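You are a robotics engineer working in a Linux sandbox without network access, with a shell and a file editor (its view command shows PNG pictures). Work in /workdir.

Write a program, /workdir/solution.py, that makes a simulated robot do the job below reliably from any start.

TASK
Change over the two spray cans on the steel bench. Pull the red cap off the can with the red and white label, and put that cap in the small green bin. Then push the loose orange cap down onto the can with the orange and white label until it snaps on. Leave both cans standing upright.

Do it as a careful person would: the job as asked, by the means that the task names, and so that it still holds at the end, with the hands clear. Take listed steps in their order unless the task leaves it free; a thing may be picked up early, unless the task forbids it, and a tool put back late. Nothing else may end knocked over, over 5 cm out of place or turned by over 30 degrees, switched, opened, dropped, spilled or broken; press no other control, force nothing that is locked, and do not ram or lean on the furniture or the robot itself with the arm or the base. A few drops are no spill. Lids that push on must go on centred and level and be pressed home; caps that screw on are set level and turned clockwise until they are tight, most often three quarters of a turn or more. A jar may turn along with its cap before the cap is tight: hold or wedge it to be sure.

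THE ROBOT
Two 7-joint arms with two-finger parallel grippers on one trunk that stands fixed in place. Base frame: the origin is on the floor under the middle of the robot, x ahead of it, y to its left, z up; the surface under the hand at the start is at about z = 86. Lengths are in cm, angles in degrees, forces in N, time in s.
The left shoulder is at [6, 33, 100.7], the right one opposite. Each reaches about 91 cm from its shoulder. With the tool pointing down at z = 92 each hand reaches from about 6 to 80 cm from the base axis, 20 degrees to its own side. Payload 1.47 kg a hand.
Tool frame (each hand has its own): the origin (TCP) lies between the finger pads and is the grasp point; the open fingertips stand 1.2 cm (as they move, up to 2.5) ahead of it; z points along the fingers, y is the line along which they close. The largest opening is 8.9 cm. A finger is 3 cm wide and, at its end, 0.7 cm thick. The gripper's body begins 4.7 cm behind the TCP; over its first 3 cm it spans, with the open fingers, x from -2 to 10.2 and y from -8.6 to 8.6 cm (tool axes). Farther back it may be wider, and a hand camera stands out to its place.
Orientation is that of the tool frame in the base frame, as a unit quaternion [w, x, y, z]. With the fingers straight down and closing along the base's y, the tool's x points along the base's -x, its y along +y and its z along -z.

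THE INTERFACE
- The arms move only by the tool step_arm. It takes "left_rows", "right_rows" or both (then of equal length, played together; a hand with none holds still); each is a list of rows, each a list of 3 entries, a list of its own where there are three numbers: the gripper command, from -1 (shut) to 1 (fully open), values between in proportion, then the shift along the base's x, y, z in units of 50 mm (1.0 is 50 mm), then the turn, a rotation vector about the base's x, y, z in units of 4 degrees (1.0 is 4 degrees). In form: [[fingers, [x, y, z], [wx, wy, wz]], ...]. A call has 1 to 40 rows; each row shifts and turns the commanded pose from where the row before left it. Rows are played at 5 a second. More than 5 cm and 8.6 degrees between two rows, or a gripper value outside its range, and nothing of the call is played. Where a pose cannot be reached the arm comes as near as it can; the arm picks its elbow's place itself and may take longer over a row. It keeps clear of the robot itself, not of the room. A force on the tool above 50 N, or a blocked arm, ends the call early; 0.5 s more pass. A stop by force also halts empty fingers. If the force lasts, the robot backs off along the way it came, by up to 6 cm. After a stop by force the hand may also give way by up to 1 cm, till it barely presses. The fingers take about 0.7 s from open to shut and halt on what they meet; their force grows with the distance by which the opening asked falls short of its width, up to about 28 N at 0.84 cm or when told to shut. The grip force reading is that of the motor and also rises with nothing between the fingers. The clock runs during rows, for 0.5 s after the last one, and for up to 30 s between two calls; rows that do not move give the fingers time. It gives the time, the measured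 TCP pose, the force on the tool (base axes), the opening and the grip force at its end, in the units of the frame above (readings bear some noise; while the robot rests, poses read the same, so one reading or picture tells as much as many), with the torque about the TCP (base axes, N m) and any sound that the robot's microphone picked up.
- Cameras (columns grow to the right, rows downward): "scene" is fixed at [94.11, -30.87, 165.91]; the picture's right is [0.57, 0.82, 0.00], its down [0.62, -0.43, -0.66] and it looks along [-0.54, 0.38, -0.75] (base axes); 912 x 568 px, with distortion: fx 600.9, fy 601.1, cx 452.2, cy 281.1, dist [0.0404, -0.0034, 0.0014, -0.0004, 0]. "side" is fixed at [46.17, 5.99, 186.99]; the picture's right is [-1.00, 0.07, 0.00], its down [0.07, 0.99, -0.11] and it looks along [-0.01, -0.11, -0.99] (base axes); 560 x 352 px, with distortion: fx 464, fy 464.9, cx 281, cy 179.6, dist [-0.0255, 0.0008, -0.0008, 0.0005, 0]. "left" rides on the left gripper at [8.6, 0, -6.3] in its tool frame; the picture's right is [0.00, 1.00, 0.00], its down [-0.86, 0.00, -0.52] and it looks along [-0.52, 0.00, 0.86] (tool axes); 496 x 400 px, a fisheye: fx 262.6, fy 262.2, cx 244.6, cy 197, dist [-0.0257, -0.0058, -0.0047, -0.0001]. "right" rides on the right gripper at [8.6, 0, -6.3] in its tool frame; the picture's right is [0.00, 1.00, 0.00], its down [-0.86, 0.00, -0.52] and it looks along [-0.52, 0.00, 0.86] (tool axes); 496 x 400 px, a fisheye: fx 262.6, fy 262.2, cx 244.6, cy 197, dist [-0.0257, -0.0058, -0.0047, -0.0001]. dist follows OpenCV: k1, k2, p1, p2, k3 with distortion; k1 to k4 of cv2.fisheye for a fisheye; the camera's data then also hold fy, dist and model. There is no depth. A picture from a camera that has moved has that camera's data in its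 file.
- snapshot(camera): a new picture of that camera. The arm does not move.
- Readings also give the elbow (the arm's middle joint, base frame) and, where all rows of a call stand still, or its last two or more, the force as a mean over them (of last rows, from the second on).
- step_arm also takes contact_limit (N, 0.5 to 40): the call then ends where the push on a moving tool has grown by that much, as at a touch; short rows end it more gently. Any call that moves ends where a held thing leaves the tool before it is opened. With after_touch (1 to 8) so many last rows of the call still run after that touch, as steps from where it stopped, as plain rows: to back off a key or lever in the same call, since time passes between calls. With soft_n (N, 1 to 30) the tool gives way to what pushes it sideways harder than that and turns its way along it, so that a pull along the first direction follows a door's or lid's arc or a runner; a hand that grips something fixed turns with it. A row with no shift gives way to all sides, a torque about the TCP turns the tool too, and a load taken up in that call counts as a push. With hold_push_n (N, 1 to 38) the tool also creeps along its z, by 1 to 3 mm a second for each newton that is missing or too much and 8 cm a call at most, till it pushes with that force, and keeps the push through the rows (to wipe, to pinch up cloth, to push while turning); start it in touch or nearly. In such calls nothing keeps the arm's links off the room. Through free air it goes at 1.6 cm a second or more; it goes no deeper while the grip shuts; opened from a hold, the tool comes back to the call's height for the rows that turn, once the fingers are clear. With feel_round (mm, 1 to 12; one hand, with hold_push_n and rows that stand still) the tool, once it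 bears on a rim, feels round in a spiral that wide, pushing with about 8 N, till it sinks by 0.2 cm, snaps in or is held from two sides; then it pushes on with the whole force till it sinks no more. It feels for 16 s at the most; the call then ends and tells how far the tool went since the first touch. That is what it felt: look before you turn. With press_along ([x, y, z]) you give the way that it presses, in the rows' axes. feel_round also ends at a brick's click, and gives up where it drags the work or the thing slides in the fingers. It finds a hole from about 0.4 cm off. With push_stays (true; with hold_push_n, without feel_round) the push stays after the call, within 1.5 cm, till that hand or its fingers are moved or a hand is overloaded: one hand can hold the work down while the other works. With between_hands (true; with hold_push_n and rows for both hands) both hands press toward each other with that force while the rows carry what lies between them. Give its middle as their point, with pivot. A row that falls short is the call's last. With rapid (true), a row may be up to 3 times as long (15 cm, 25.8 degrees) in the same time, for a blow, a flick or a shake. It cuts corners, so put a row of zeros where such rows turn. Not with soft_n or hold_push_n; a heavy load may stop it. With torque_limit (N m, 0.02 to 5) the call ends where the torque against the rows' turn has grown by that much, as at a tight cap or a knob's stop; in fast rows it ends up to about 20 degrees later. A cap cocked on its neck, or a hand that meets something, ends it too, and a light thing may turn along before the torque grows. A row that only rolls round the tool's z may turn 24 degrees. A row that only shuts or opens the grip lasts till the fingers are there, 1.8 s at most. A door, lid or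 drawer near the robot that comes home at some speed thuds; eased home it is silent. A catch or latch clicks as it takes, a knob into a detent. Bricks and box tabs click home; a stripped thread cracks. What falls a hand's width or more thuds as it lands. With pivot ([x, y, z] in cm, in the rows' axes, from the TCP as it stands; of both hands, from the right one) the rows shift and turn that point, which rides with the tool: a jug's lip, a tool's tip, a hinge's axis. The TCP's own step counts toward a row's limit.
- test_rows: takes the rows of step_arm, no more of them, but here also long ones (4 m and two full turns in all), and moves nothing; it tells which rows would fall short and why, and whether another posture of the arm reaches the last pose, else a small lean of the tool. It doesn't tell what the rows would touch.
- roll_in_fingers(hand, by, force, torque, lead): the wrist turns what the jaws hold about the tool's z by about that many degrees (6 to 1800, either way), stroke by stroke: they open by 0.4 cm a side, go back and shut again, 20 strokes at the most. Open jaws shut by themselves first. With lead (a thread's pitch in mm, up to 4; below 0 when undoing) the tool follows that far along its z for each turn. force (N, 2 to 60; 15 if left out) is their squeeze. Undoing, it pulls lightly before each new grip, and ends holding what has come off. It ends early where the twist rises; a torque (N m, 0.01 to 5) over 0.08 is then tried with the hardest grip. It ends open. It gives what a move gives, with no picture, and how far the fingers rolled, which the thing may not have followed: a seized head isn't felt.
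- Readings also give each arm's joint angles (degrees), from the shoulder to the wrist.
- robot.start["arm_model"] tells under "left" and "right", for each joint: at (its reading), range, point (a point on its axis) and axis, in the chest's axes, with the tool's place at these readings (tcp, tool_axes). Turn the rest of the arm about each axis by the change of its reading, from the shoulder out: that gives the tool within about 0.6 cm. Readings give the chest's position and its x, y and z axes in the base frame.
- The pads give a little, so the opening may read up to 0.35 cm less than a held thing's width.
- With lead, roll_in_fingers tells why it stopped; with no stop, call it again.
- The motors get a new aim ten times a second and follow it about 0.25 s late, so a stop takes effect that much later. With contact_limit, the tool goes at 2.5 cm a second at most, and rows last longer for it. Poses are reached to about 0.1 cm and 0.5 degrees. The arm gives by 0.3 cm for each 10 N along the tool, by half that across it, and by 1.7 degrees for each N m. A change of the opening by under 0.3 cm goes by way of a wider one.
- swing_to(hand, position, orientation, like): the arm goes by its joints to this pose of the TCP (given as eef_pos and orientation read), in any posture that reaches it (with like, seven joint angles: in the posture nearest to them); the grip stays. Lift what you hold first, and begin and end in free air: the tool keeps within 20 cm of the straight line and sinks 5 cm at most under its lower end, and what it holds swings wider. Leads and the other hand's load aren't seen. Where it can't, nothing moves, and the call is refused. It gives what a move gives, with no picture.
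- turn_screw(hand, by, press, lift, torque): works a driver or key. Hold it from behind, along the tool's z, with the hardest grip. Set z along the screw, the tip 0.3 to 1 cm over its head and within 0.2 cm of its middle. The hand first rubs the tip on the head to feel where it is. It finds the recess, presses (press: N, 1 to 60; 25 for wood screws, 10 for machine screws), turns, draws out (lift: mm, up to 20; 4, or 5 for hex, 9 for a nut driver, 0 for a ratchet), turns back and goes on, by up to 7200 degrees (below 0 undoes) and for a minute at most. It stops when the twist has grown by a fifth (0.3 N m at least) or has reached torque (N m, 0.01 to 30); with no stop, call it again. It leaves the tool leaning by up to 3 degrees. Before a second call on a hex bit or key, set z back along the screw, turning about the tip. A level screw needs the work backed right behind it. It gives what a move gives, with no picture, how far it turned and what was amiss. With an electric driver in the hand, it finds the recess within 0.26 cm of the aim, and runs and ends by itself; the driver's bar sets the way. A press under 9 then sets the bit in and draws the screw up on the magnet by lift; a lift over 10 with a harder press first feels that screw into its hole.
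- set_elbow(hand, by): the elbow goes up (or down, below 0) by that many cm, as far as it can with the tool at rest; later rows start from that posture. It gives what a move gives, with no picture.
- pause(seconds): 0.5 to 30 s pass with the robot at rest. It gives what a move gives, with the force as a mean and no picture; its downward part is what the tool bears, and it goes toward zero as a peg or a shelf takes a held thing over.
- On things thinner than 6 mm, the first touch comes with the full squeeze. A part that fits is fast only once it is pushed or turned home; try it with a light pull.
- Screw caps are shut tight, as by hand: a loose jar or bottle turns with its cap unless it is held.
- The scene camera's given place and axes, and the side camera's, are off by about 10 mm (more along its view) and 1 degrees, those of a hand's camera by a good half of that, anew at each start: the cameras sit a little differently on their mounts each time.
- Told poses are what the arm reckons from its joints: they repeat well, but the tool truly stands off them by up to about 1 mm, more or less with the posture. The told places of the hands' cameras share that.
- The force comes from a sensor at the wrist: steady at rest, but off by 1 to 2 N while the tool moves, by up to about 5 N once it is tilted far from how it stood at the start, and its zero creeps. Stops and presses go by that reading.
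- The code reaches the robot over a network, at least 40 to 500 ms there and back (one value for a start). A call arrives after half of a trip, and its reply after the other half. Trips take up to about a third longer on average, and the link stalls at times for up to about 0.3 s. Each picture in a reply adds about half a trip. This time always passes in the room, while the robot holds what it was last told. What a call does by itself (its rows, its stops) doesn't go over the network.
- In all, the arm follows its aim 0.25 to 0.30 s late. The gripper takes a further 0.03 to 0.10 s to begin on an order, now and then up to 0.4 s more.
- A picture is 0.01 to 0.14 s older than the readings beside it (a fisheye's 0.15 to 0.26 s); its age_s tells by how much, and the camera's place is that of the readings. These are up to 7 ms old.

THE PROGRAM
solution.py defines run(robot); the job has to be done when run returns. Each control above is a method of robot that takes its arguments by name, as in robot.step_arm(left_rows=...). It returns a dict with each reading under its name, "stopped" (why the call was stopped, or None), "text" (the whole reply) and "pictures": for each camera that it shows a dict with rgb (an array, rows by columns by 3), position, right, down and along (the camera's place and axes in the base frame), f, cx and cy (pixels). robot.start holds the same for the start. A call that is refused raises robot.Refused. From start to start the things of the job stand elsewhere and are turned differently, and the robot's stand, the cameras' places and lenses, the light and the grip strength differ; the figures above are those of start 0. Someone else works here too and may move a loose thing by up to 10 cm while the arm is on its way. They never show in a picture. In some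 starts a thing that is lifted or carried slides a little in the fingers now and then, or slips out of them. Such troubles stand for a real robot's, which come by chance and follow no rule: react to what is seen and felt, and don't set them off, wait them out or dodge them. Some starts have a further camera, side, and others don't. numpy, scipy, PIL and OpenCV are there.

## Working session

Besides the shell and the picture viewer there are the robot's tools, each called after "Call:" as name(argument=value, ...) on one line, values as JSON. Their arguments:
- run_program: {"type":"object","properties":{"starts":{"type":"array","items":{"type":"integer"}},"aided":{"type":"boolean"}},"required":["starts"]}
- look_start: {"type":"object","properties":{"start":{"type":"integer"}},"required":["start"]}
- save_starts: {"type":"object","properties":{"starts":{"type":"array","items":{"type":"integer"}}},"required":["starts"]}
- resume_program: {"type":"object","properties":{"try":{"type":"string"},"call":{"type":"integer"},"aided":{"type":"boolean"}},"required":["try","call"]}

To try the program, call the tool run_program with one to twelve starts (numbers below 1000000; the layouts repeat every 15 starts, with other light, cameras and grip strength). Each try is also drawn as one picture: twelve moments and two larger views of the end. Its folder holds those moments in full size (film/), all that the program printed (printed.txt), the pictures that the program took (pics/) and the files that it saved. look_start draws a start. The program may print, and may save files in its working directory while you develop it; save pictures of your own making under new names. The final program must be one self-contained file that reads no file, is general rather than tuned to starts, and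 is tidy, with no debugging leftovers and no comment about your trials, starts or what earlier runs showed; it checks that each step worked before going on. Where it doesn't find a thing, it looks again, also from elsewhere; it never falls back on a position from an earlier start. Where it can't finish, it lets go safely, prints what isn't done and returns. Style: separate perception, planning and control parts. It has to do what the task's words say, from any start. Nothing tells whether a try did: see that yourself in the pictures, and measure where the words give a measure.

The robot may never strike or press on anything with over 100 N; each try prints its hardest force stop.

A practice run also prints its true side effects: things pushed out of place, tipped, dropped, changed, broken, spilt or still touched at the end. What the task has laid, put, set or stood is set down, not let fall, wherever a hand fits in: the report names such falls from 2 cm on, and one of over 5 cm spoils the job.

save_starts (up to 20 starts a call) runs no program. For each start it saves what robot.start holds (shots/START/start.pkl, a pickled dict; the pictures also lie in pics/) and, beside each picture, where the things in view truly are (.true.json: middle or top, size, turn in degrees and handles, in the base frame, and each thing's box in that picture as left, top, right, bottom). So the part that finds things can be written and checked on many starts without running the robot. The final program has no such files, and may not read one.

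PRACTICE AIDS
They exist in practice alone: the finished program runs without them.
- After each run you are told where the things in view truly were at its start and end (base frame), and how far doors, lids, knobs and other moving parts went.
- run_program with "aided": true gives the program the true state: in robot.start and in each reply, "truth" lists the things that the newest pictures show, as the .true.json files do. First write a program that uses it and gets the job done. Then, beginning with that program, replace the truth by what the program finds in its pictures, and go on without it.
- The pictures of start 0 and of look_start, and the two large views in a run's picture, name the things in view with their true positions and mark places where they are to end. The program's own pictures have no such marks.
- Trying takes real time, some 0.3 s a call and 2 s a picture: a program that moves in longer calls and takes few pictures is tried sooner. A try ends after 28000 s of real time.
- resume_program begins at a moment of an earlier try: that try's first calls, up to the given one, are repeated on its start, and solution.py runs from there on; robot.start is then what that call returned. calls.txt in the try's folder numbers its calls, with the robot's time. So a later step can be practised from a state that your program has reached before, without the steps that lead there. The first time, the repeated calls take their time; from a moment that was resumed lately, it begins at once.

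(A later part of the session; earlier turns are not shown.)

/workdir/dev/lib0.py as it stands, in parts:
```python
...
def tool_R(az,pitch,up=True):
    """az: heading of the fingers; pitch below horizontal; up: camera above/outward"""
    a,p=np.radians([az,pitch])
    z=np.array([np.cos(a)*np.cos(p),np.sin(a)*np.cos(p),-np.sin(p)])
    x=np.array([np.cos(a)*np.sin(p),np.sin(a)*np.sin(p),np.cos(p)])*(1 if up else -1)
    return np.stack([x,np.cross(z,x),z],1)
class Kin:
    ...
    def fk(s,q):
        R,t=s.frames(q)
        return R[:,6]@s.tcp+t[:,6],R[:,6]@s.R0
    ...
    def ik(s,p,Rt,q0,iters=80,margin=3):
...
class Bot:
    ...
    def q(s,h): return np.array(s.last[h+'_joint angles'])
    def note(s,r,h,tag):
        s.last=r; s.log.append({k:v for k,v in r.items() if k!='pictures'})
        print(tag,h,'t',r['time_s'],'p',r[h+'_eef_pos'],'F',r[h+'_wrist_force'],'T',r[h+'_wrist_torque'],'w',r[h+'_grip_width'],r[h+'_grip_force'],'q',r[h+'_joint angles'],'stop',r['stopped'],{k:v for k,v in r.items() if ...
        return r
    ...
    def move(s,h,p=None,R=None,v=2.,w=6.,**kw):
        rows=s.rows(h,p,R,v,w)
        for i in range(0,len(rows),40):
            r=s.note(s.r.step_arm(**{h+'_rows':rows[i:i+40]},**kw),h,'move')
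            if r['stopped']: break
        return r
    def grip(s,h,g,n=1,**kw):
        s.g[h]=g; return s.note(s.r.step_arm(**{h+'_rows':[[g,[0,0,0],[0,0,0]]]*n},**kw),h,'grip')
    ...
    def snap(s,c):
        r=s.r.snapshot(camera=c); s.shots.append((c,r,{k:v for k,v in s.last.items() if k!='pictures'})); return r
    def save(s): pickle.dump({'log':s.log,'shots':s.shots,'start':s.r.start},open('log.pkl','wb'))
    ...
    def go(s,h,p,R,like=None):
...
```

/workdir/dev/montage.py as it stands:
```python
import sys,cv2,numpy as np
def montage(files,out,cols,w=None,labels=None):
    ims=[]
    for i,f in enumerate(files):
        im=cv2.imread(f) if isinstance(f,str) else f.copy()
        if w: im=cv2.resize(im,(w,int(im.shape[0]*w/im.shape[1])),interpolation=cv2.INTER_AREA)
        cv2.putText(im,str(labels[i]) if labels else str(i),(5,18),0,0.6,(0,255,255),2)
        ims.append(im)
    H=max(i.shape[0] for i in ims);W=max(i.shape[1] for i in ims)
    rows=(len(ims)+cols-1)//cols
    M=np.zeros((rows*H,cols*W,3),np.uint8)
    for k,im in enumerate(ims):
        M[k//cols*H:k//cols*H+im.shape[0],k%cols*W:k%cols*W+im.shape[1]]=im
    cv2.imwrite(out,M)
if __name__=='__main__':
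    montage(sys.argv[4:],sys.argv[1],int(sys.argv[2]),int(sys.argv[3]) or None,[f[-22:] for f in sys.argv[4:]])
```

```bash
cd /workdir; d=$(ls -d runs/* | tail -1); sed -e 's/{"[a-z]* joints allow[^]]*]//' -e 's/ q \[[^]]*\]//' $d/printed.txt | cut -c1-200 | head -100; python3 dev/montage.py dev/m1.png 4 0 $(ls $d/pics/*right.png | tail -n +2)
```

```text
move left t 2.8 p [36.03, 34.89, 125.0] F [0.1, 0.0, 0.1] T [0.0, 0.01, 0.01] w 8.88 0.1 stop None }
swing want [ 38.75  -7.05 118.31] [ 53.3  -8.5 -11.7  90.4  -4.3  97.2 -58.9]
swing right t 5.3 p [38.78, -7.03, 118.3] F [-0.3, -0.3, 0.3] T [0.03, -0.04, 0.0] w 8.88 0.1 stop None {}
swing want [ 42.   0. 112.] [41.3  3.1  1.3 88.2 -0.1 88.7 22.6]
swing right t 7.7 p [42.04, 0.02, 111.98] F [-0.4, 0.3, 0.0] T [-0.04, -0.07, 0.0] w 8.88 0.1 stop None {}
move right t 11.4 p [42.01, -0.03, 88.93] F [0.1, 0.0, -0.2] T [0.0, 0.01, 0.0] w 8.88 0.0 stop None }
grip right t 13.0 p [42.01, -0.04, 88.93] F [-0.1, -0.2, 0.0] T [0.02, -0.03, 0.01] w 6.59 27.8 stop None }
move right t 15.7 p [42.01, -0.04, 108.05] F [-0.2, 0.2, -0.4] T [-0.04, -0.03, 0.0] w 6.59 27.6 stop None }
move right t 18.5 p [56.02, -11.45, 108.07] F [0.2, -0.5, -0.2] T [0.02, -0.01, 0.01] w 0.0 23.2 stop stopped in row 11 (right hand): the held thing left the tool; the commanded pose is now the measur
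move right t 19.9 p [60.14, -14.79, 104.55] F [-0.7, 0.6, 1.0] T [-0.02, -0.06, 0.0] w 0.0 22.2 stop None }
push right t 20.8 p [60.13, -14.79, 104.55] F [-0.3, 0.3, 3.3] T [-0.08, -0.04, 0.0] w 0.0 21.9 stop None }
push right t 21.6 p [60.13, -14.79, 104.55] F [-0.7, 0.2, 4.9] T [-0.1, 0.02, -0.01] w 0.0 22.1 stop None }
TRUTH [('brake', [59.0, -14.8, 94.1], 0, [86.0, 102.1])]
move right t 22.8 p [60.12, -14.75, 107.69] F [-0.3, 0.0, 0.3] T [0.0, -0.04, -0.01] w 0.0 23.0 stop None }
TRUTH [('brake', [59.0, -14.8, 94.1], 0, [86.0, 102.1])]
move right t 23.6 p [59.83, -14.82, 107.99] F [-0.4, 0.1, -0.2] T [-0.03, -0.06, 0.0] w 0.0 22.6 stop None }
move right t 24.7 p [59.6, -14.78, 104.56] F [-0.4, -0.2, 0.3] T [-0.02, -0.03, 0.0] w 0.0 22.5 stop None }
push right t 25.6 p [59.6, -14.75, 104.56] F [-0.7, -0.2, 2.7] T [-0.01, -0.01, 0.0] w 0.0 22.6 stop None }
push right t 26.4 p [59.59, -14.75, 104.56] F [-1.5, -0.2, 4.4] T [-0.06, 0.03, 0.01] w 0.0 22.5 stop None }
push right t 27.2 p [59.6, -14.75, 104.56] F [-2.3, -0.7, 7.0] T [-0.03, 0.06, 0.0] w 0.0 21.6 stop None }
TRUTH [('brake', [59.0, -14.8, 94.1], 0, [86.0, 102.1])]
move right t 28.3 p [59.75, -14.89, 107.44] F [-0.5, 0.2, 0.2] T [-0.04, -0.08, 0.0] w 0.0 22.8 stop None }
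TRUTH [('brake', [59.0, -14.8, 94.1], 0, [86.0, 102.1])]
move right t 29.2 p [59.25, -14.76, 108.07] F [-0.5, 0.2, 0.2] T [-0.04, -0.08, -0.01] w 0.0 22.9 stop None }
move right t 30.3 p [59.28, -14.86, 104.55] F [-0.5, 0.0, 1.1] T [-0.03, -0.01, 0.0] w 0.0 21.9 stop None }
push right t 31.1 p [59.32, -14.84, 104.56] F [-1.5, -0.5, 3.1] T [-0.05, -0.01, 0.0] w 0.0 21.7 stop None }
push right t 31.9 p [59.32, -14.84, 104.56] F [-1.5, -0.4, 4.5] T [-0.06, 0.04, 0.0] w 0.0 22.1 stop None }
push right t 32.7 p [59.32, -14.85, 104.56] F [-2.4, -0.6, 7.4] T [-0.1, 0.05, -0.01] w 0.0 22.0 stop None }
push right t 33.5 p [59.32, -14.84, 104.56] F [-2.7, -1.0, 8.5] T [-0.04, 0.07, 0.0] w 0.0 22.0 stop None }
push right t 34.3 p [59.36, -14.83, 104.57] F [-3.4, -1.3, 11.1] T [-0.05, 0.11, 0.01] w 0.0 22.1 stop None }
push right t 35.1 p [59.37, -14.83, 104.57] F [-3.2, -0.9, 11.2] T [-0.17, 0.1, -0.02] w 0.0 21.8 stop None }
push right t 35.9 p [59.4, -14.83, 104.58] F [-3.7, -1.6, 14.9] T [-0.17, 0.21, 0.05] w 0.0 22.4 stop None }
push right t 36.7 p [59.38, -14.83, 104.57] F [-4.1, -2.0, 17.2] T [-0.16, 0.23, -0.01] w 0.0 22.4 stop None }
push right t 37.5 p [59.41, -14.82, 104.58] F [-4.8, -1.4, 18.6] T [-0.03, 0.25, -0.04] w 0.0 22.0 stop None }
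push right t 38.3 p [59.38, -14.83, 104.58] F [-5.7, -1.5, 19.8] T [-0.07, 0.23, 0.0] w 0.0 21.8 stop None }
push right t 39.1 p [59.4, -14.81, 104.59] F [-6.1, -1.9, 23.1] T [-0.09, 0.32, 0.0] w 0.0 21.5 stop None }
push right t 39.9 p [59.37, -14.79, 104.58] F [-6.1, -3.0, 25.0] T [-0.18, 0.32, 0.05] w 0.0 22.2 stop None }
push right t 40.7 p [59.43, -14.78, 104.58] F [-7.0, -1.7, 27.0] T [-0.17, 0.35, -0.01] w 0.0 22.4 stop None }
push right t 41.5 p [59.4, -14.82, 104.58] F [-7.4, -2.3, 29.9] T [-0.22, 0.4, 0.02] w 0.0 22.4 stop None }
push right t 42.2 p [59.43, -14.79, 104.58] F [-7.8, -2.5, 30.7] T [-0.12, 0.42, -0.01] w 0.0 21.9 stop None }
push right t 43.0 p [59.33, -14.85, 104.58] F [-7.9, -2.5, 32.5] T [-0.14, 0.48, -0.06] w 0.0 21.7 stop None }
push right t 43.8 p [59.37, -14.84, 104.6] F [-8.5, -3.2, 34.2] T [-0.06, 0.49, -0.1] w 0.0 22.0 stop None }
push right t 44.6 p [59.35, -14.85, 104.59] F [-8.6, -3.5, 36.8] T [-0.07, 0.57, 0.03] w 0.0 21.9 stop None }
push right t 45.4 p [59.4, -14.8, 104.61] F [-9.3, -3.2, 38.2] T [-0.16, 0.55, 0.05] w 0.0 22.4 stop None }
push right t 46.2 p [59.36, -14.82, 104.6] F [-9.8, -3.9, 39.8] T [-0.31, 0.5, 0.05] w 0.0 22.3 stop None }
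push right t 47.0 p [59.4, -14.8, 104.61] F [-10.5, -3.9, 42.8] T [-0.13, 0.59, 0.03] w 0.0 21.7 stop None }
TRUTH [('brake', [59.1, -14.8, 94.1], 1, [86.0, 102.2])]
grip right t 50.0 p [59.53, -14.73, 104.67] F [-0.2, 0.2, -0.1] T [-0.02, -0.04, 0.0] w 8.88 0.1 stop None }
move right t 51.2 p [59.12, -14.89, 106.66] F [-0.2, 0.2, -0.4] T [-0.03, -0.02, 0.0] w 8.88 0.1 stop None }
TRUTH [('brake', [59.0, -14.8, 94.1], 0, [86.0, 102.1])]
```

View /workdir/dev/m1.png

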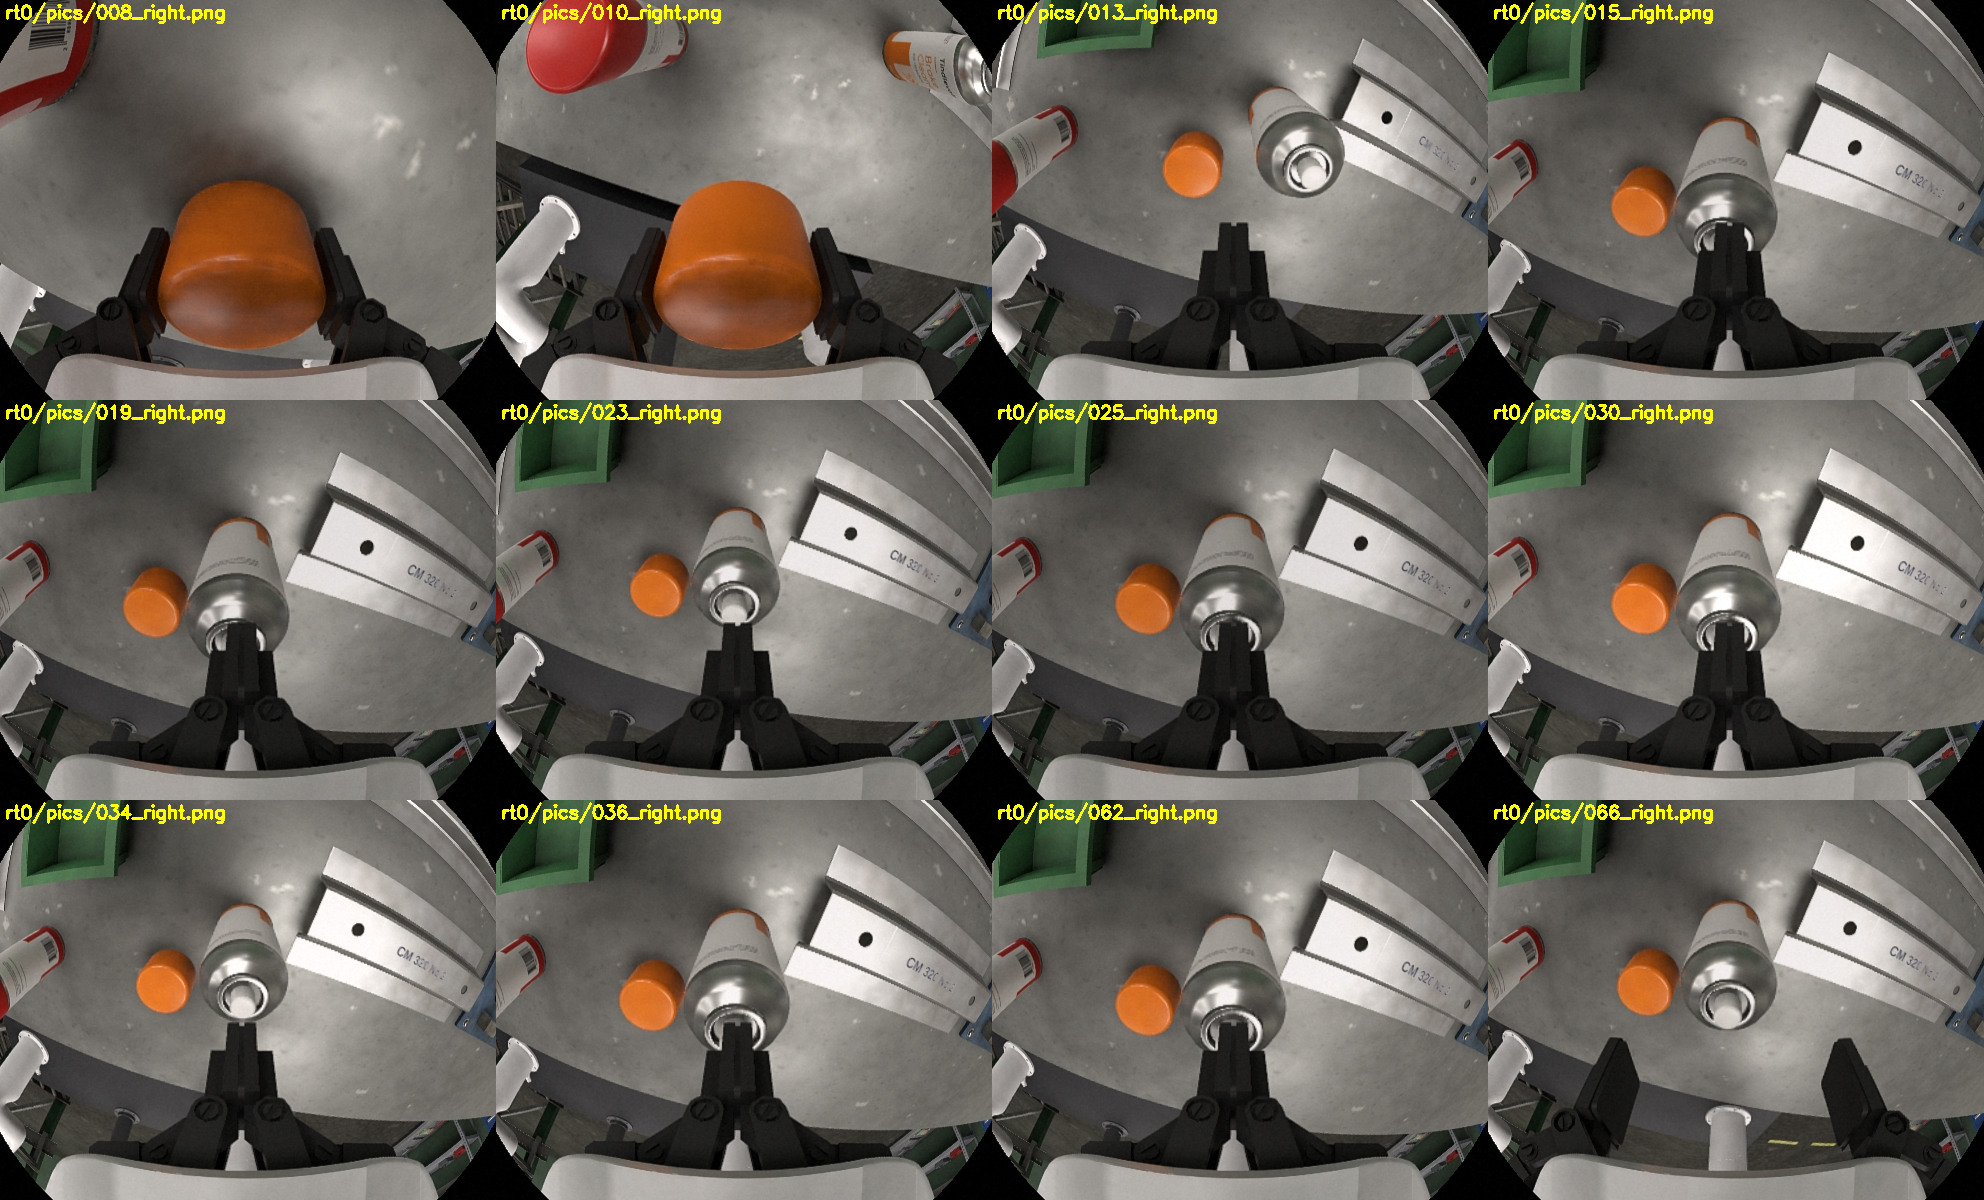

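```bash
cd /workdir; grep -m1 'left the tool' runs/004_start0/printed.txt; cat > dev/e3.py <<'E'
def run(robot):
    np.set_printoptions(suppress=True,precision=2,linewidth=200)
    b=Bot(robot)
    def tr():
        r=b.snap('scene')
        print('TRUTH',[(t['name'][:5],t['centre'],t['tilt'],t['foot_top_z']) for t in r['truth'] if abs(t['centre'][1]+14.8)<6])
        return np.array([t['centre'] for t in r['truth'] if t['name'].startswith('brake')][0])
    r=b.move('left',[36,35,125])
    RR=tool_R(100,90)
    b.go('right',[42,0,112],RR,[40,0,0,80,0,80,-60])
    c=np.array([59,-14.8,0]); cap=[42,0]
    for k in range(3):
        b.move('right',[*cap,112],RR)
        b.move('right',[*cap,89],RR,v=1.5); b.grip('right',-1,3)
        b.move('right',[*cap,108],RR); b.move('right',[*c[:2],108],RR)
        if b.last['right_grip_width']>5: break
        b.grip('right',1,3); r=b.snap('right'); cap=[t['centre'][:2] for t in r['truth'] if t['name']=='lid' and t['centre'][2]<95][0]; print('again',cap)
        RR=tool_R(130,90)
    for off,lim in ((1.2,4),(0.7,6),(0.3,40)):
        p=np.array([c[0]+off,c[1],108])
        b.move('right',p,RR); b.snap('right'); p[2]=104.5
        b.move('right',p,RR); b.snap('right')
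        if b.last['right_grip_width']<5: return
        for i in range(28):
            r=b.note(robot.step_arm(right_rows=[[-1,[0,0,-.03],[0,0,0]]]),'right','push')
            if r['right_wrist_force'][2]>lim or r['stopped']: break
        c=tr(); b.snap('right')
        if lim<40: p[2]=108; b.move('right',p,RR); c=tr()
    b.grip('right',1,3); p[2]=110; b.move('right',p,RR); tr(); b.snap('right')
    b.save()
E
cat dev/lib0.py dev/e3.py > solution.py
```

```text
move right t 18.5 p [56.02, -11.45, 108.07] F [0.2, -0.5, -0.2] T [0.02, -0.01, 0.01] w 0.0 23.2 q [38.2, 14.4, -17.9, 80.9, 4.2, 85.5, 0.4] stop stopped in row 11 (right hand): the held thing left the tool; the commanded pose is now the measured one {"right joints allow a turn about the tool's z of": [180.0, -180.0], 'heard': 'thud', 'stopped in row 11 (right hand)': 'the held thing left the tool; the commanded pose is now the measured one'}
```

Call:
run_program(starts=[0], aided=true)

```text
start 0: the program ran to its end; ended at 82 s after 98 calls; force stops 0; side effects: none; picture: runs/005_start0/film.png
truly, at the start (base frame, cm): penetrating oil can middle [49.0, 12.0, 94.1], turned -90.0 degrees; lid middle [49.0, 12.0, 101.3], turned -90.0 degrees; small green bin middle [70.0, 8.2, 89.0], turned 13.0 degrees; brake cleaner can middle [59.0, -14.8, 94.1], turned -110.0 degrees; lid middle [42.0, 0.0, 88.3], turned -90.0 degrees
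truly, at the end (base frame, cm): penetrating oil can middle [49.0, 12.0, 94.1], turned -90.0 degrees; lid middle [49.0, 12.0, 101.3], turned -90.0 degrees; small green bin middle [70.0, 8.2, 89.0], turned 13.0 degrees; brake cleaner can middle [61.1, -14.9, 94.1], turned -107.0 degrees; lid middle [61.1, -14.9, 101.3], turned -90.0 degrees; steel cross member middle [65.0, -36.5, 87.9], turned -89.0 degrees; steel cross member middle [87.0, -37.0, 87.9], turned -92.0 degrees
 turn about the tool's z of": [280.0, -90.0]}
push right t 72.4 p [61.02, -14.95, 101.95] F [-2.6, -0.6, 8.6] T [0.01, 0.1, 0.0] w 6.47 27.6 q [28.9, 20.6, -13.4, 82.3, 4.6, 77.3, -84.8] stop None {"right joints allow a turn about the tool's z of": [280.0, -90.0]}
push right t 73.2 p [61.04, -14.94, 101.94] F [-3.6, -0.9, 10.3] T [-0.01, 0.09, -0.01] w 6.47 27.9 q [28.9, 20.6, -13.4, 82.3, 4.5, 77.2, -84.8] stop None {"right joints allow a turn about the tool's z of": [280.0, -90.0]}
push right t 74.0 p [61.09, -14.89, 101.93] F [-3.5, -0.9, 11.1] T [-0.01, 0.09, -0.01] w 6.47 28.3 q [28.9, 20.6, -13.4, 82.4, 4.5, 77.0, -84.7] stop None {"right joints allow a turn about the tool's z of": [280.0, -90.0]}
push right t 74.8 p [61.14, -14.91, 101.87] F [-3.1, -0.8, 13.1] T [0.04, 0.27, 0.0] w 6.47 27.6 q [28.7, 20.9, -13.3, 82.1, 4.7, 77.2, -84.9] stop None {"right joints allow a turn about the tool's z of": [280.0, -90.0], 'heard': 'snap'}
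push right t 75.6 p [61.14, -14.92, 101.86] F [-2.5, 0.5, 14.0] T [-0.03, 0.32, -0.03] w 6.47 28.4 q [28.7, 20.9, -13.3, 82.1, 4.8, 77.2, -84.9] stop None {"right joints allow a turn about the tool's z of": [280.0, -90.0]}
push right t 76.4 p [61.14, -14.92, 101.86] F [-3.3, 0.0, 16.7] T [-0.02, 0.41, -0.02] w 6.47 28.1 q [28.7, 20.9, -13.3, 82.1, 4.8, 77.1, -84.9] stop None {"right joints allow a turn about the tool's z of": [280.0, -90.0]}
push right t 77.2 p [61.14, -14.91, 101.85] F [-2.1, -0.4, 17.9] T [-0.04, 0.37, 0.01] w 6.47 27.8 q [28.7, 20.7, -13.3, 82.4, 4.7, 76.9, -84.9] stop None {"right joints allow a turn about the tool's z of": [280.0, -90.0]}
push right t 78.0 p [61.14, -14.92, 101.84] F [-2.9, -0.8, 20.1] T [-0.05, 0.36, 0.01] w 6.47 28.0 q [28.7, 20.6, -13.3, 82.6, 4.7, 76.6, -84.9] stop None {"right joints allow a turn about the tool's z of": [280.0, -90.0]}
TRUTH [('brake', [61.1, -14.9, 94.1], 0, [86.0, 102.1]), ('lid', [61.1, -14.9, 101.3], 0, [99.0, 103.6])]
grip right t 79.9 p [61.13, -14.92, 101.85] F [-0.3, 0.4, 0.1] T [-0.06, -0.05, -0.01] w 8.88 0.0 q [28.6, 20.6, -13.1, 82.4, 4.7, 76.9, -84.9] stop None {"right joints allow a turn about the tool's z of": [280.0, -90.0]}
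move right t 81.5 p [60.93, -14.94, 108.44] F [-0.6, -0.1, -0.3] T [0.01, -0.08, -0.01] w 8.88 0.2 q [27.2, 22.8, -12.6, 68.1, 4.6, 89.9, -84.6] stop None {"right joints allow a turn about the tool's z of": [270.0, -90.0]}
TRUTH [('brake', [61.1, -14.9, 94.1], 0, [86.0, 102.1]), ('lid', [61.1, -14.9, 101.3], 0, [99.0, 103.6])]
```

```bash
cd /workdir; d=$(ls -d runs/* | tail -1); sed -e 's/{"[a-z]* joints allow[^]]*]//' -e 's/ q \[[^]]*\]//' -e 's/stop None//' -e 's/ right t [0-9.]*//' $d/printed.txt | cut -c1-200 | head -100; python3 dev/montage.py dev/m1.png 4 0 $(ls $d/pics/*right.png | tail -n 8)
```

```text
move left t 2.8 p [36.02, 34.98, 125.01] F [0.0, 0.0, 0.0] T [0.0, 0.0, 0.01] w 8.88 0.1  }
swing want [ 42.   0. 112.] [ 41.3   3.1   1.3  88.2  -0.1  88.7 -57.4]
swing p [42.05, 0.04, 112.03] F [-0.3, 0.0, 0.1] T [-0.01, -0.05, 0.0] w 8.88 0.0  {}
move p [41.95, -0.07, 112.03] F [-0.1, 0.1, 0.2] T [-0.02, -0.01, 0.0] w 8.88 0.0  }
move p [41.94, -0.01, 88.91] F [-0.2, 0.1, 0.0] T [-0.02, -0.03, 0.0] w 8.88 0.0  }
grip p [41.93, -0.09, 88.9] F [0.0, 0.3, 0.1] T [-0.05, -0.01, 0.01] w 6.47 27.8  }
move p [42.01, -0.0, 108.02] F [-0.1, 0.2, -0.2] T [-0.04, -0.01, 0.0] w 6.47 27.6  }
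move p [59.11, -14.73, 108.05] F [0.0, 0.0, -0.2] T [0.0, -0.01, -0.01] w 6.47 28.1  }
move p [60.16, -14.72, 108.06] F [0.0, 0.7, 0.1] T [-0.11, -0.03, 0.0] w 6.47 27.6  }
move p [60.19, -14.88, 104.44] F [0.1, 0.1, -0.2] T [-0.02, 0.01, -0.01] w 6.47 27.7  }
push p [60.21, -14.89, 104.32] F [-0.2, 0.0, -0.3] T [0.0, -0.03, 0.0] w 6.47 28.1  }
push p [60.2, -14.89, 104.11] F [-0.4, 0.3, 0.0] T [-0.06, -0.05, 0.0] w 6.47 27.7  }
push p [60.21, -14.9, 103.98] F [-0.5, 0.2, 0.0] T [-0.03, -0.07, 0.0] w 6.47 27.7  }
push p [60.22, -14.87, 103.88] F [-0.1, 0.3, 0.0] T [-0.05, -0.02, 0.0] w 6.47 27.8  }
push p [60.2, -14.87, 103.66] F [-0.2, -0.1, -0.2] T [0.01, -0.03, 0.0] w 6.47 27.9  }
push p [60.19, -14.88, 103.55] F [-0.3, 0.1, -0.3] T [-0.02, -0.05, 0.0] w 6.47 27.6  }
push p [60.2, -14.87, 103.34] F [-0.8, 0.2, 0.7] T [-0.03, -0.06, 0.0] w 6.47 27.5  }
push p [60.16, -14.89, 103.29] F [-1.1, 0.0, 1.4] T [-0.01, 0.03, 0.0] w 6.47 28.1  }
push p [60.18, -14.79, 103.18] F [-1.8, 0.1, 2.4] T [-0.08, 0.08, 0.01] w 6.47 27.8  }
push p [60.21, -14.83, 103.04] F [-1.9, 0.0, 2.4] T [-0.01, 0.08, 0.0] w 6.47 27.4  }
push p [60.13, -14.82, 102.9] F [-2.1, 0.4, 3.0] T [-0.07, 0.07, 0.0] w 6.47 28.0  }
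push p [60.16, -14.86, 102.77] F [-2.0, 0.0, 3.6] T [0.0, 0.13, 0.0] w 6.47 27.4  }
push p [60.13, -14.82, 102.58] F [-2.4, 0.2, 3.6] T [-0.04, 0.07, 0.0] w 6.47 28.3  }
push p [60.18, -14.88, 102.36] F [-1.3, -0.2, 1.3] T [-0.04, 0.03, 0.01] w 6.47 28.0  }
push p [60.17, -14.84, 102.29] F [-2.2, -0.5, 2.6] T [-0.02, 0.07, 0.01] w 6.47 28.5  }
push p [60.19, -14.86, 102.17] F [-2.1, 0.6, 2.2] T [-0.05, 0.05, -0.01] w 6.47 27.9  }
push p [60.15, -14.85, 102.02] F [-2.1, 0.6, 3.2] T [-0.05, 0.04, -0.01] w 6.47 27.8  }
push p [60.17, -14.85, 101.99] F [-2.6, -0.4, 5.3] T [0.04, 0.12, 0.0] w 6.47 27.9  }
TRUTH [('brake', [60.0, -14.8, 94.1], 0, [86.0, 102.2]), ('lid', [60.2, -14.8, 101.4], 0, [99.1, 103.7])]
move p [60.23, -14.87, 107.67] F [-0.2, 0.3, -0.3] T [-0.05, -0.04, -0.01] w 6.47 28.1  }
TRUTH [('brake', [60.1, -14.9, 94.1], 0, [86.0, 102.1]), ('lid', [60.2, -14.8, 107.1], 0, [104.8, 109.4])]
move p [60.87, -14.83, 108.05] F [-0.1, -0.2, 0.3] T [0.02, -0.02, -0.01] w 6.47 28.1  }
move p [60.71, -14.89, 104.56] F [-0.3, -0.1, 0.0] T [0.01, -0.05, 0.0] w 6.47 28.1  }
push p [60.72, -14.91, 104.31] F [-0.4, 0.0, 0.0] T [-0.01, -0.06, 0.0] w 6.47 28.0  }
push p [60.74, -14.9, 104.22] F [-0.3, 0.0, 0.0] T [-0.01, -0.04, 0.0] w 6.47 28.1  }
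push p [60.73, -14.9, 104.09] F [-0.3, 0.3, -0.2] T [-0.05, -0.04, 0.0] w 6.47 27.8  }
push p [60.73, -14.89, 103.85] F [-0.1, 0.1, -0.1] T [-0.02, -0.02, -0.01] w 6.47 28.1  }
push p [60.73, -14.91, 103.76] F [-0.3, 0.2, -0.2] T [-0.04, -0.04, 0.0] w 6.47 27.6  }
push p [60.75, -14.89, 103.65] F [-0.3, 0.2, 0.1] T [-0.03, -0.06, -0.01] w 6.47 27.8  }
push p [60.74, -14.88, 103.44] F [-0.5, 0.0, -0.1] T [0.0, -0.08, 0.0] w 6.47 27.8  }
push p [60.74, -14.9, 103.33] F [-0.3, 0.0, 0.3] T [-0.01, -0.05, 0.0] w 6.47 27.9  }
push p [60.74, -14.89, 103.2] F [-0.4, -0.2, 0.3] T [0.03, -0.06, 0.0] w 6.47 27.1  }
push p [60.75, -14.89, 102.97] F [-0.2, 0.0, -0.4] T [-0.01, -0.03, -0.01] w 6.47 27.8  }
push p [60.75, -14.88, 102.85] F [-0.3, 0.2, 0.1] T [-0.04, -0.05, -0.01] w 6.47 27.8  }
push p [60.77, -14.9, 102.74] F [-0.5, 0.3, -0.3] T [-0.05, -0.08, 0.0] w 6.47 27.8  }
push p [60.73, -14.9, 102.59] F [-1.1, 0.0, 0.7] T [-0.02, -0.06, -0.01] w 6.47 27.7  }
push p [60.74, -14.92, 102.55] F [-2.3, 0.3, 3.0] T [-0.01, 0.09, -0.01] w 6.47 28.2  }
push p [60.74, -14.93, 102.48] F [-2.4, 0.6, 3.2] T [-0.03, 0.1, -0.01] w 6.47 28.0  }
push p [60.74, -14.97, 102.18] F [-1.8, 0.3, 1.3] T [0.0, 0.02, 0.0] w 6.47 28.3  }
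push p [60.69, -14.94, 102.07] F [-2.2, 0.0, 2.8] T [-0.01, 0.06, 0.01] w 6.47 27.5  }
push p [60.72, -14.93, 102.0] F [-1.6, 0.3, 3.8] T [0.01, 0.05, -0.01] w 6.47 27.7  }
push p [60.71, -14.92, 101.99] F [-3.4, 0.1, 8.1] T [0.01, 0.18, -0.01] w 6.47 27.6  }
TRUTH [('brake', [60.7, -14.9, 94.1], 0, [86.0, 102.2]), ('lid', [60.7, -14.9, 101.4], 0, [99.1, 103.7])]
move p [60.91, -14.94, 107.63] F [0.1, 0.2, -0.4] T [-0.03, 0.01, -0.01] w 6.47 28.3  }
TRUTH [('brake', [60.7, -14.9, 94.1], 0, [86.0, 102.1]), ('lid', [60.9, -14.9, 107.1], 0, [104.8, 109.4])]
move p [60.91, -14.85, 107.98] F [-0.3, 0.3, -0.3] T [-0.04, -0.05, 0.0] w 6.47 27.6  }
move p [61.04, -14.95, 104.62] F [-0.2, 0.2, 0.4] T [-0.03, -0.02, 0.0] w 6.47 27.6  }
push p [61.05, -14.95, 104.44] F [-0.4, 0.2, 0.0] T [-0.02, -0.06, 0.0] w 6.47 27.7  }
push p [61.05, -14.93, 104.18] F [-0.2, 0.4, 0.0] T [-0.06, -0.03, -0.01] w 6.47 27.9  }
push p [61.04, -14.95, 104.08] F [-0.6, 0.5, 0.1] T [-0.06, -0.08, 0.0] w 6.47 28.4  }
push p [61.06, -14.95, 103.98] F [-0.3, 0.2, 0.1] T [-0.02, -0.04, -0.01] w 6.47 27.9  }
push p [61.06, -14.93, 103.77] F [-0.3, 0.3, -0.2] T [-0.05, -0.04, 0.0] w 6.47 27.6  }
push p [61.06, -14.93, 103.65] F [-0.2, 0.3, -0.2] T [-0.04, -0.03, 0.0] w 6.47 27.7  }
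push p [61.04, -14.92, 103.55] F [-0.4, 0.2, 0.1] T [-0.02, -0.06, -0.01] w 6.47 27.8  }
push p [61.05, -14.94, 103.33] F [-0.6, 0.1, 0.0] T [-0.02, -0.09, -0.01] w 6.47 27.9  }
push p [61.03, -14.93, 103.22] F [-0.4, 0.5, -0.2] T [-0.07, -0.06, 0.0] w 6.47 28.5  }
push p [61.04, -14.93, 102.99] F [-0.2, 0.2, -0.5] T [-0.04, -0.03, 0.0] w 6.47 27.8  }
push p [61.05, -14.94, 102.89] F [-0.2, 0.1, -0.3] T [-0.02, -0.04, 0.0] w 6.47 27.4  }
push p [61.03, -14.93, 102.79] F [-0.2, 0.2, -0.1] T [-0.03, -0.03, 0.0] w 6.47 28.0  }
push p [61.04, -14.93, 102.58] F [-0.2, 0.1, -0.1] T [-0.02, -0.04, -0.01] w 6.47 27.8  }
push p [61.03, -14.94, 102.48] F [-0.4, 0.5, -0.4] T [-0.08, -0.06, -0.01] w 6.47 27.9  }
push p [61.01, -14.94, 102.23] F [-0.6, 0.1, 0.2] T [-0.02, -0.04, 0.0] w 6.47 27.8  }
push p [60.99, -14.93, 102.19] F [-1.1, 0.2, 1.1] T [-0.01, -0.02, 0.0] w 6.47 27.8  }
push p [60.94, -14.92, 102.1] F [-1.8, 0.1, 2.6] T [-0.02, 0.09, 0.0] w 6.47 27.4  }
push p [60.98, -14.92, 102.03] F [-2.1, 0.6, 3.1] T [-0.02, 0.14, -0.01] w 6.47 27.6  }
push p [61.0, -14.94, 102.01] F [-2.8, 0.2, 5.3] T [0.03, 0.19, -0.01] w 6.47 27.6  }
push p [61.01, -14.94, 102.0] F [-3.3, 0.2, 6.6] T [0.02, 0.18, -0.01] w 6.47 27.9  }
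push p [61.02, -14.95, 101.95] F [-2.6, -0.6, 8.6] T [0.01, 0.1, 0.0] w 6.47 27.6  }
push p [61.04, -14.94, 101.94] F [-3.6, -0.9, 10.3] T [-0.01, 0.09, -0.01] w 6.47 27.9  }
push p [61.09, -14.89, 101.93] F [-3.5, -0.9, 11.1] T [-0.01, 0.09, -0.01] w 6.47 28.3  }
push p [61.14, -14.91, 101.87] F [-3.1, -0.8, 13.1] T [0.04, 0.27, 0.0] w 6.47 27.6  , 'heard': 'snap'}
push p [61.14, -14.92, 101.86] F [-2.5, 0.5, 14.0] T [-0.03, 0.32, -0.03] w 6.47 28.4  }
push p [61.14, -14.92, 101.86] F [-3.3, 0.0, 16.7] T [-0.02, 0.41, -0.02] w 6.47 28.1  }
push p [61.14, -14.91, 101.85] F [-2.1, -0.4, 17.9] T [-0.04, 0.37, 0.01] w 6.47 27.8  }
push p [61.14, -14.92, 101.84] F [-2.9, -0.8, 20.1] T [-0.05, 0.36, 0.01] w 6.47 28.0  }
TRUTH [('brake', [61.1, -14.9, 94.1], 0, [86.0, 102.1]), ('lid', [61.1, -14.9, 101.3], 0, [99.0, 103.6])]
grip p [61.13, -14.92, 101.85] F [-0.3, 0.4, 0.1] T [-0.06, -0.05, -0.01] w 8.88 0.0  }
move p [60.93, -14.94, 108.44] F [-0.6, -0.1, -0.3] T [0.01, -0.08, -0.01] w 8.88 0.2  }
TRUTH [('brake', [61.1, -14.9, 94.1], 0, [86.0, 102.1]), ('lid', [61.1, -14.9, 101.3], 0, [99.0, 103.6])]
```

View /workdir/dev/m1.png

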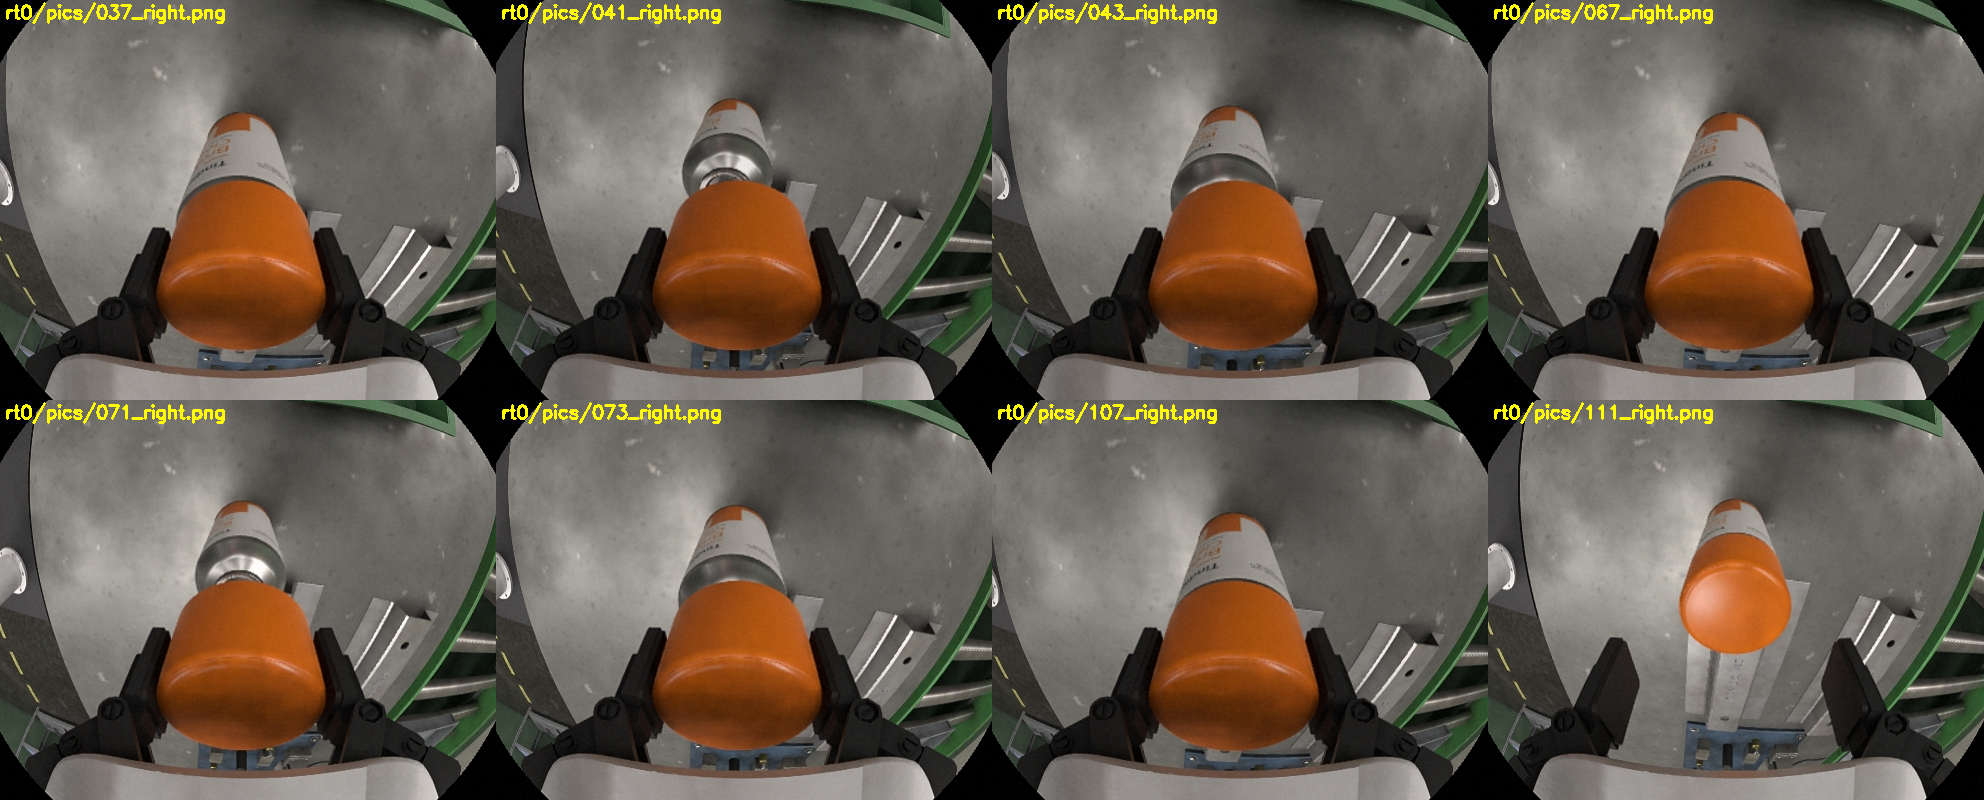

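```bash
cd /workdir/dev; cat > t3.py <<'E'
from lib0 import *
import glob
np.set_printoptions(suppress=True,precision=1,linewidth=200)
for f in sorted(glob.glob('../runs/00[2-5]*/log.pkl')):
    d=pickle.load(open(f,'rb')); st=d['start']; L=[st]+d['log']
    for h in('left','right'):
        k=Kin(st,h)
        for a,b in zip(L,L[1:]):
            if not any('joints allow' in x for x in b): continue
            q0,q1=np.array(a[h+'_joint angles']),np.array(b[h+'_joint angles'])
            if np.abs(q1-q0).max()<10: continue
            (p0,p1),(R0,R1)=k.fk([q0,q1]); rv=Rot.from_matrix(R1@R0.T).as_rotvec(); q=q0
            for s in np.linspace(0,1,30): q,e=k.ik(p0+(p1-p0)*s,Rot.from_rotvec(rv*s).as_matrix()@R0,q,5,0)
            print(h[0],q0,'->',q1,'err',q[0]-q1,'fkerr',np.round(p1-b[h+'_eef_pos'],2))
E
python3 t3.py
```

```text
l [  65.8  -18.4  -25.2   90.2   -8.1  106.4 -140.4] -> [  59.   -32.3  -33.9   89.7  -19.4  116.5 -159.5] err [ 1.4 -0.5 -0.5 -0.1 -0.6  0.3  0.7] fkerr [ 0. -0.  0.]
r [  11.4   -9.7  -13.   156.1  130.8   59.8 -156.9] -> [  14.2  -32.2   -7.9  145.8  113.2   34.9 -125.6] err [-0.1  0.   0.1  0.   0.   0.   0. ] fkerr [ 0. -0. -0.]
r [  14.2  -32.2   -7.9  145.8  113.2   34.9 -125.6] -> [-1.7 20.1 27.5 71.2 -8.9 90.9  4.2] err [-0.4  0.1  0.6 -0.  -0.2  0.   0.1] fkerr [-0. -0.  0.]
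l [  65.8  -18.4  -25.2   90.2   -8.1  106.4 -140.4] -> [  59.   -32.4  -33.8   89.8  -19.4  116.5 -159.4] err [ 1.4 -0.5 -0.5 -0.1 -0.6  0.3  0.7] fkerr [ 0. -0.  0.]
l [  16.4  -28.5  -28.4  142.8   75.7   70.8 -115.3] -> [  18.6   -2.2  -36.5  149.7   87.1   80.7 -147.7] err [ 0.7 -0.  -0.7  0.  -0.  -0.   0. ] fkerr [0.  0.1 0. ]
l [  18.6   -2.2  -36.5  149.7   87.1   80.7 -147.7] -> [  26.9    4.3  -26.6  145.8  104.8   74.2 -149.9] err [ 0.8  0.  -0.8  0.   0.   0.1  0. ] fkerr [ 0.   0.1 -0. ]
r [ 32.4  -3.8  -7.2  82.3  -0.3 101.4 115.2] -> [ 45.3  45.7   2.5  23.4  -2.  110.7 116.8] err [ 0.1 -1.2 -0.5  2.2  0.5 -1.  -0.1] fkerr [-0.  0. -0.]
r [ 45.3  45.7   2.5  23.4  -2.  110.7 116.8] -> [ 44.9  31.5   2.3  65.2  -1.3  83.4 117. ] err [-0.5  0.   0.8 -0.  -0.4  0.   0.2] fkerr [-0.  0. -0.]
r [ 44.9  32.2   2.3  60.6  -1.2  87.2 116.9] -> [ 45.5  40.    2.1  37.8  -1.4 102.2 116.8] err [-0.   0.   0.1 -0.  -0.1  0.   0. ] fkerr [ 0.  -0.  -0.1]
l [  65.8  -18.4  -25.2   90.2   -8.1  106.4 -140.4] -> [  59.   -32.3  -33.9   89.7  -19.4  116.5 -159.4] err [ 1.4 -0.5 -0.5 -0.1 -0.6  0.3  0.7] fkerr [0.  0.1 0. ]
r [51.6  2.9 -9.3 88.5  0.3 88.4 22.2] -> [ 49.4   8.8  -7.3 119.8   1.8  51.7  20.9] err [ 1.9  0.  -1.9 -0.   0.4  0.  -0.3] fkerr [-0.  -0.1 -0. ]
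r [ 49.4   8.7  -7.3 119.8   1.8  51.6  20.9] -> [48.   2.1 -5.8 95.9  0.5 82.2 22. ] err [ 1.6  0.  -1.6 -0.   0.1  0.  -0. ] fkerr [ 0.  0. -0.]
r [48.   2.1 -5.8 95.9  0.5 82.2 22. ] -> [ 38.2  14.4 -17.9  80.9   4.2  85.5   0.4] err [-2.7 -0.2  3.3  0.  -0.8 -0.   0.5] fkerr [-0.  -0.1  0. ]
l [  65.8  -18.4  -25.2   90.2   -8.1  106.4 -140.4] -> [  59.   -32.3  -33.9   89.7  -19.4  116.5 -159.5] err [ 1.4 -0.5 -0.5 -0.1 -0.6  0.3  0.7] fkerr [ 0. -0.  0.]
r [ 48.    3.1  -5.8  88.1   0.4  88.9 -58. ] -> [ 46.2   8.7  -3.8 119.8   0.9  51.6 -57.8] err [ 1.8  0.  -1.9 -0.   0.4  0.  -0.3] fkerr [0.  0.  0.1]
r [ 46.1   8.4  -3.8 120.3   1.   51.1 -57.9] -> [ 44.7   2.   -2.3  95.9   0.1  82.1 -57.8] err [ 1.5  0.  -1.5 -0.   0.1  0.  -0. ] fkerr [ 0.  -0.   0.1]
r [ 44.7   2.   -2.3  95.9   0.1  82.1 -57.8] -> [ 32.2  18.1 -16.8  75.9   4.9  86.5 -83.7] err [-3.1 -0.3  4.   0.  -1.3 -0.1  0.8] fkerr [ 0.  -0.   0.1]
r [ 31.1  19.7 -15.8  83.6   5.6  77.7 -85.2] -> [ 30.   20.5 -15.4  73.1   5.4  87.1 -84.4] err [ 0.5  0.  -0.6 -0.   0.2  0.  -0.1] fkerr [-0. -0.  0.]
r [ 29.7  20.5 -14.6  82.3   5.4  78.  -85.2] -> [ 28.4  22.2 -14.1  70.6   5.4  88.  -85. ] err [ 0.4  0.  -0.6 -0.   0.2  0.  -0.1] fkerr [-0.  0.  0.]
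r [ 28.6  20.6 -13.1  82.4   4.7  76.9 -84.9] -> [ 27.2  22.8 -12.6  68.1   4.6  89.9 -84.6] err [ 0.5  0.  -0.6 -0.   0.3  0.  -0.1] fkerr [-0.  -0.   0.1]
```

```bash
cd /workdir; python3 - <<'E'
import cv2,sys,json
sys.path.insert(0,'dev')
from montage import montage
ims=[]
def crop(s,name,k=0):
    t=[o for o in json.load(open(f'shots/{s}/pics/000_scene.true.json'))['things'] if o['name'].startswith(name)][k]
    im=cv2.imread(f'shots/{s}/pics/000_scene.png'); l,tp,r,b=t['box']; cx,cy=(l+r)//2,(tp+b)//2; h=max(r-l,b-tp)//2+20
    im=cv2.copyMakeBorder(im,200,200,200,200,0)
    return cv2.resize(im[cy-h+200:cy+h+200,cx-h+200:cx+h+200],(480,480),interpolation=cv2.INTER_CUBIC)
for s in (3,8,14,17): ims.append(crop(s,'small'))
for s in (14,17,12): ims.append(crop(s,'brake'))
ims.append(crop(11,'pene'))
for f in ('033_left','037_left','044_right','065_left'): ims.append(cv2.imread(f'runs/003_start0/pics/{f}.png')[:,8:488])
montage(ims,'dev/m1.png',4)
E
```

```text
(no output)
```

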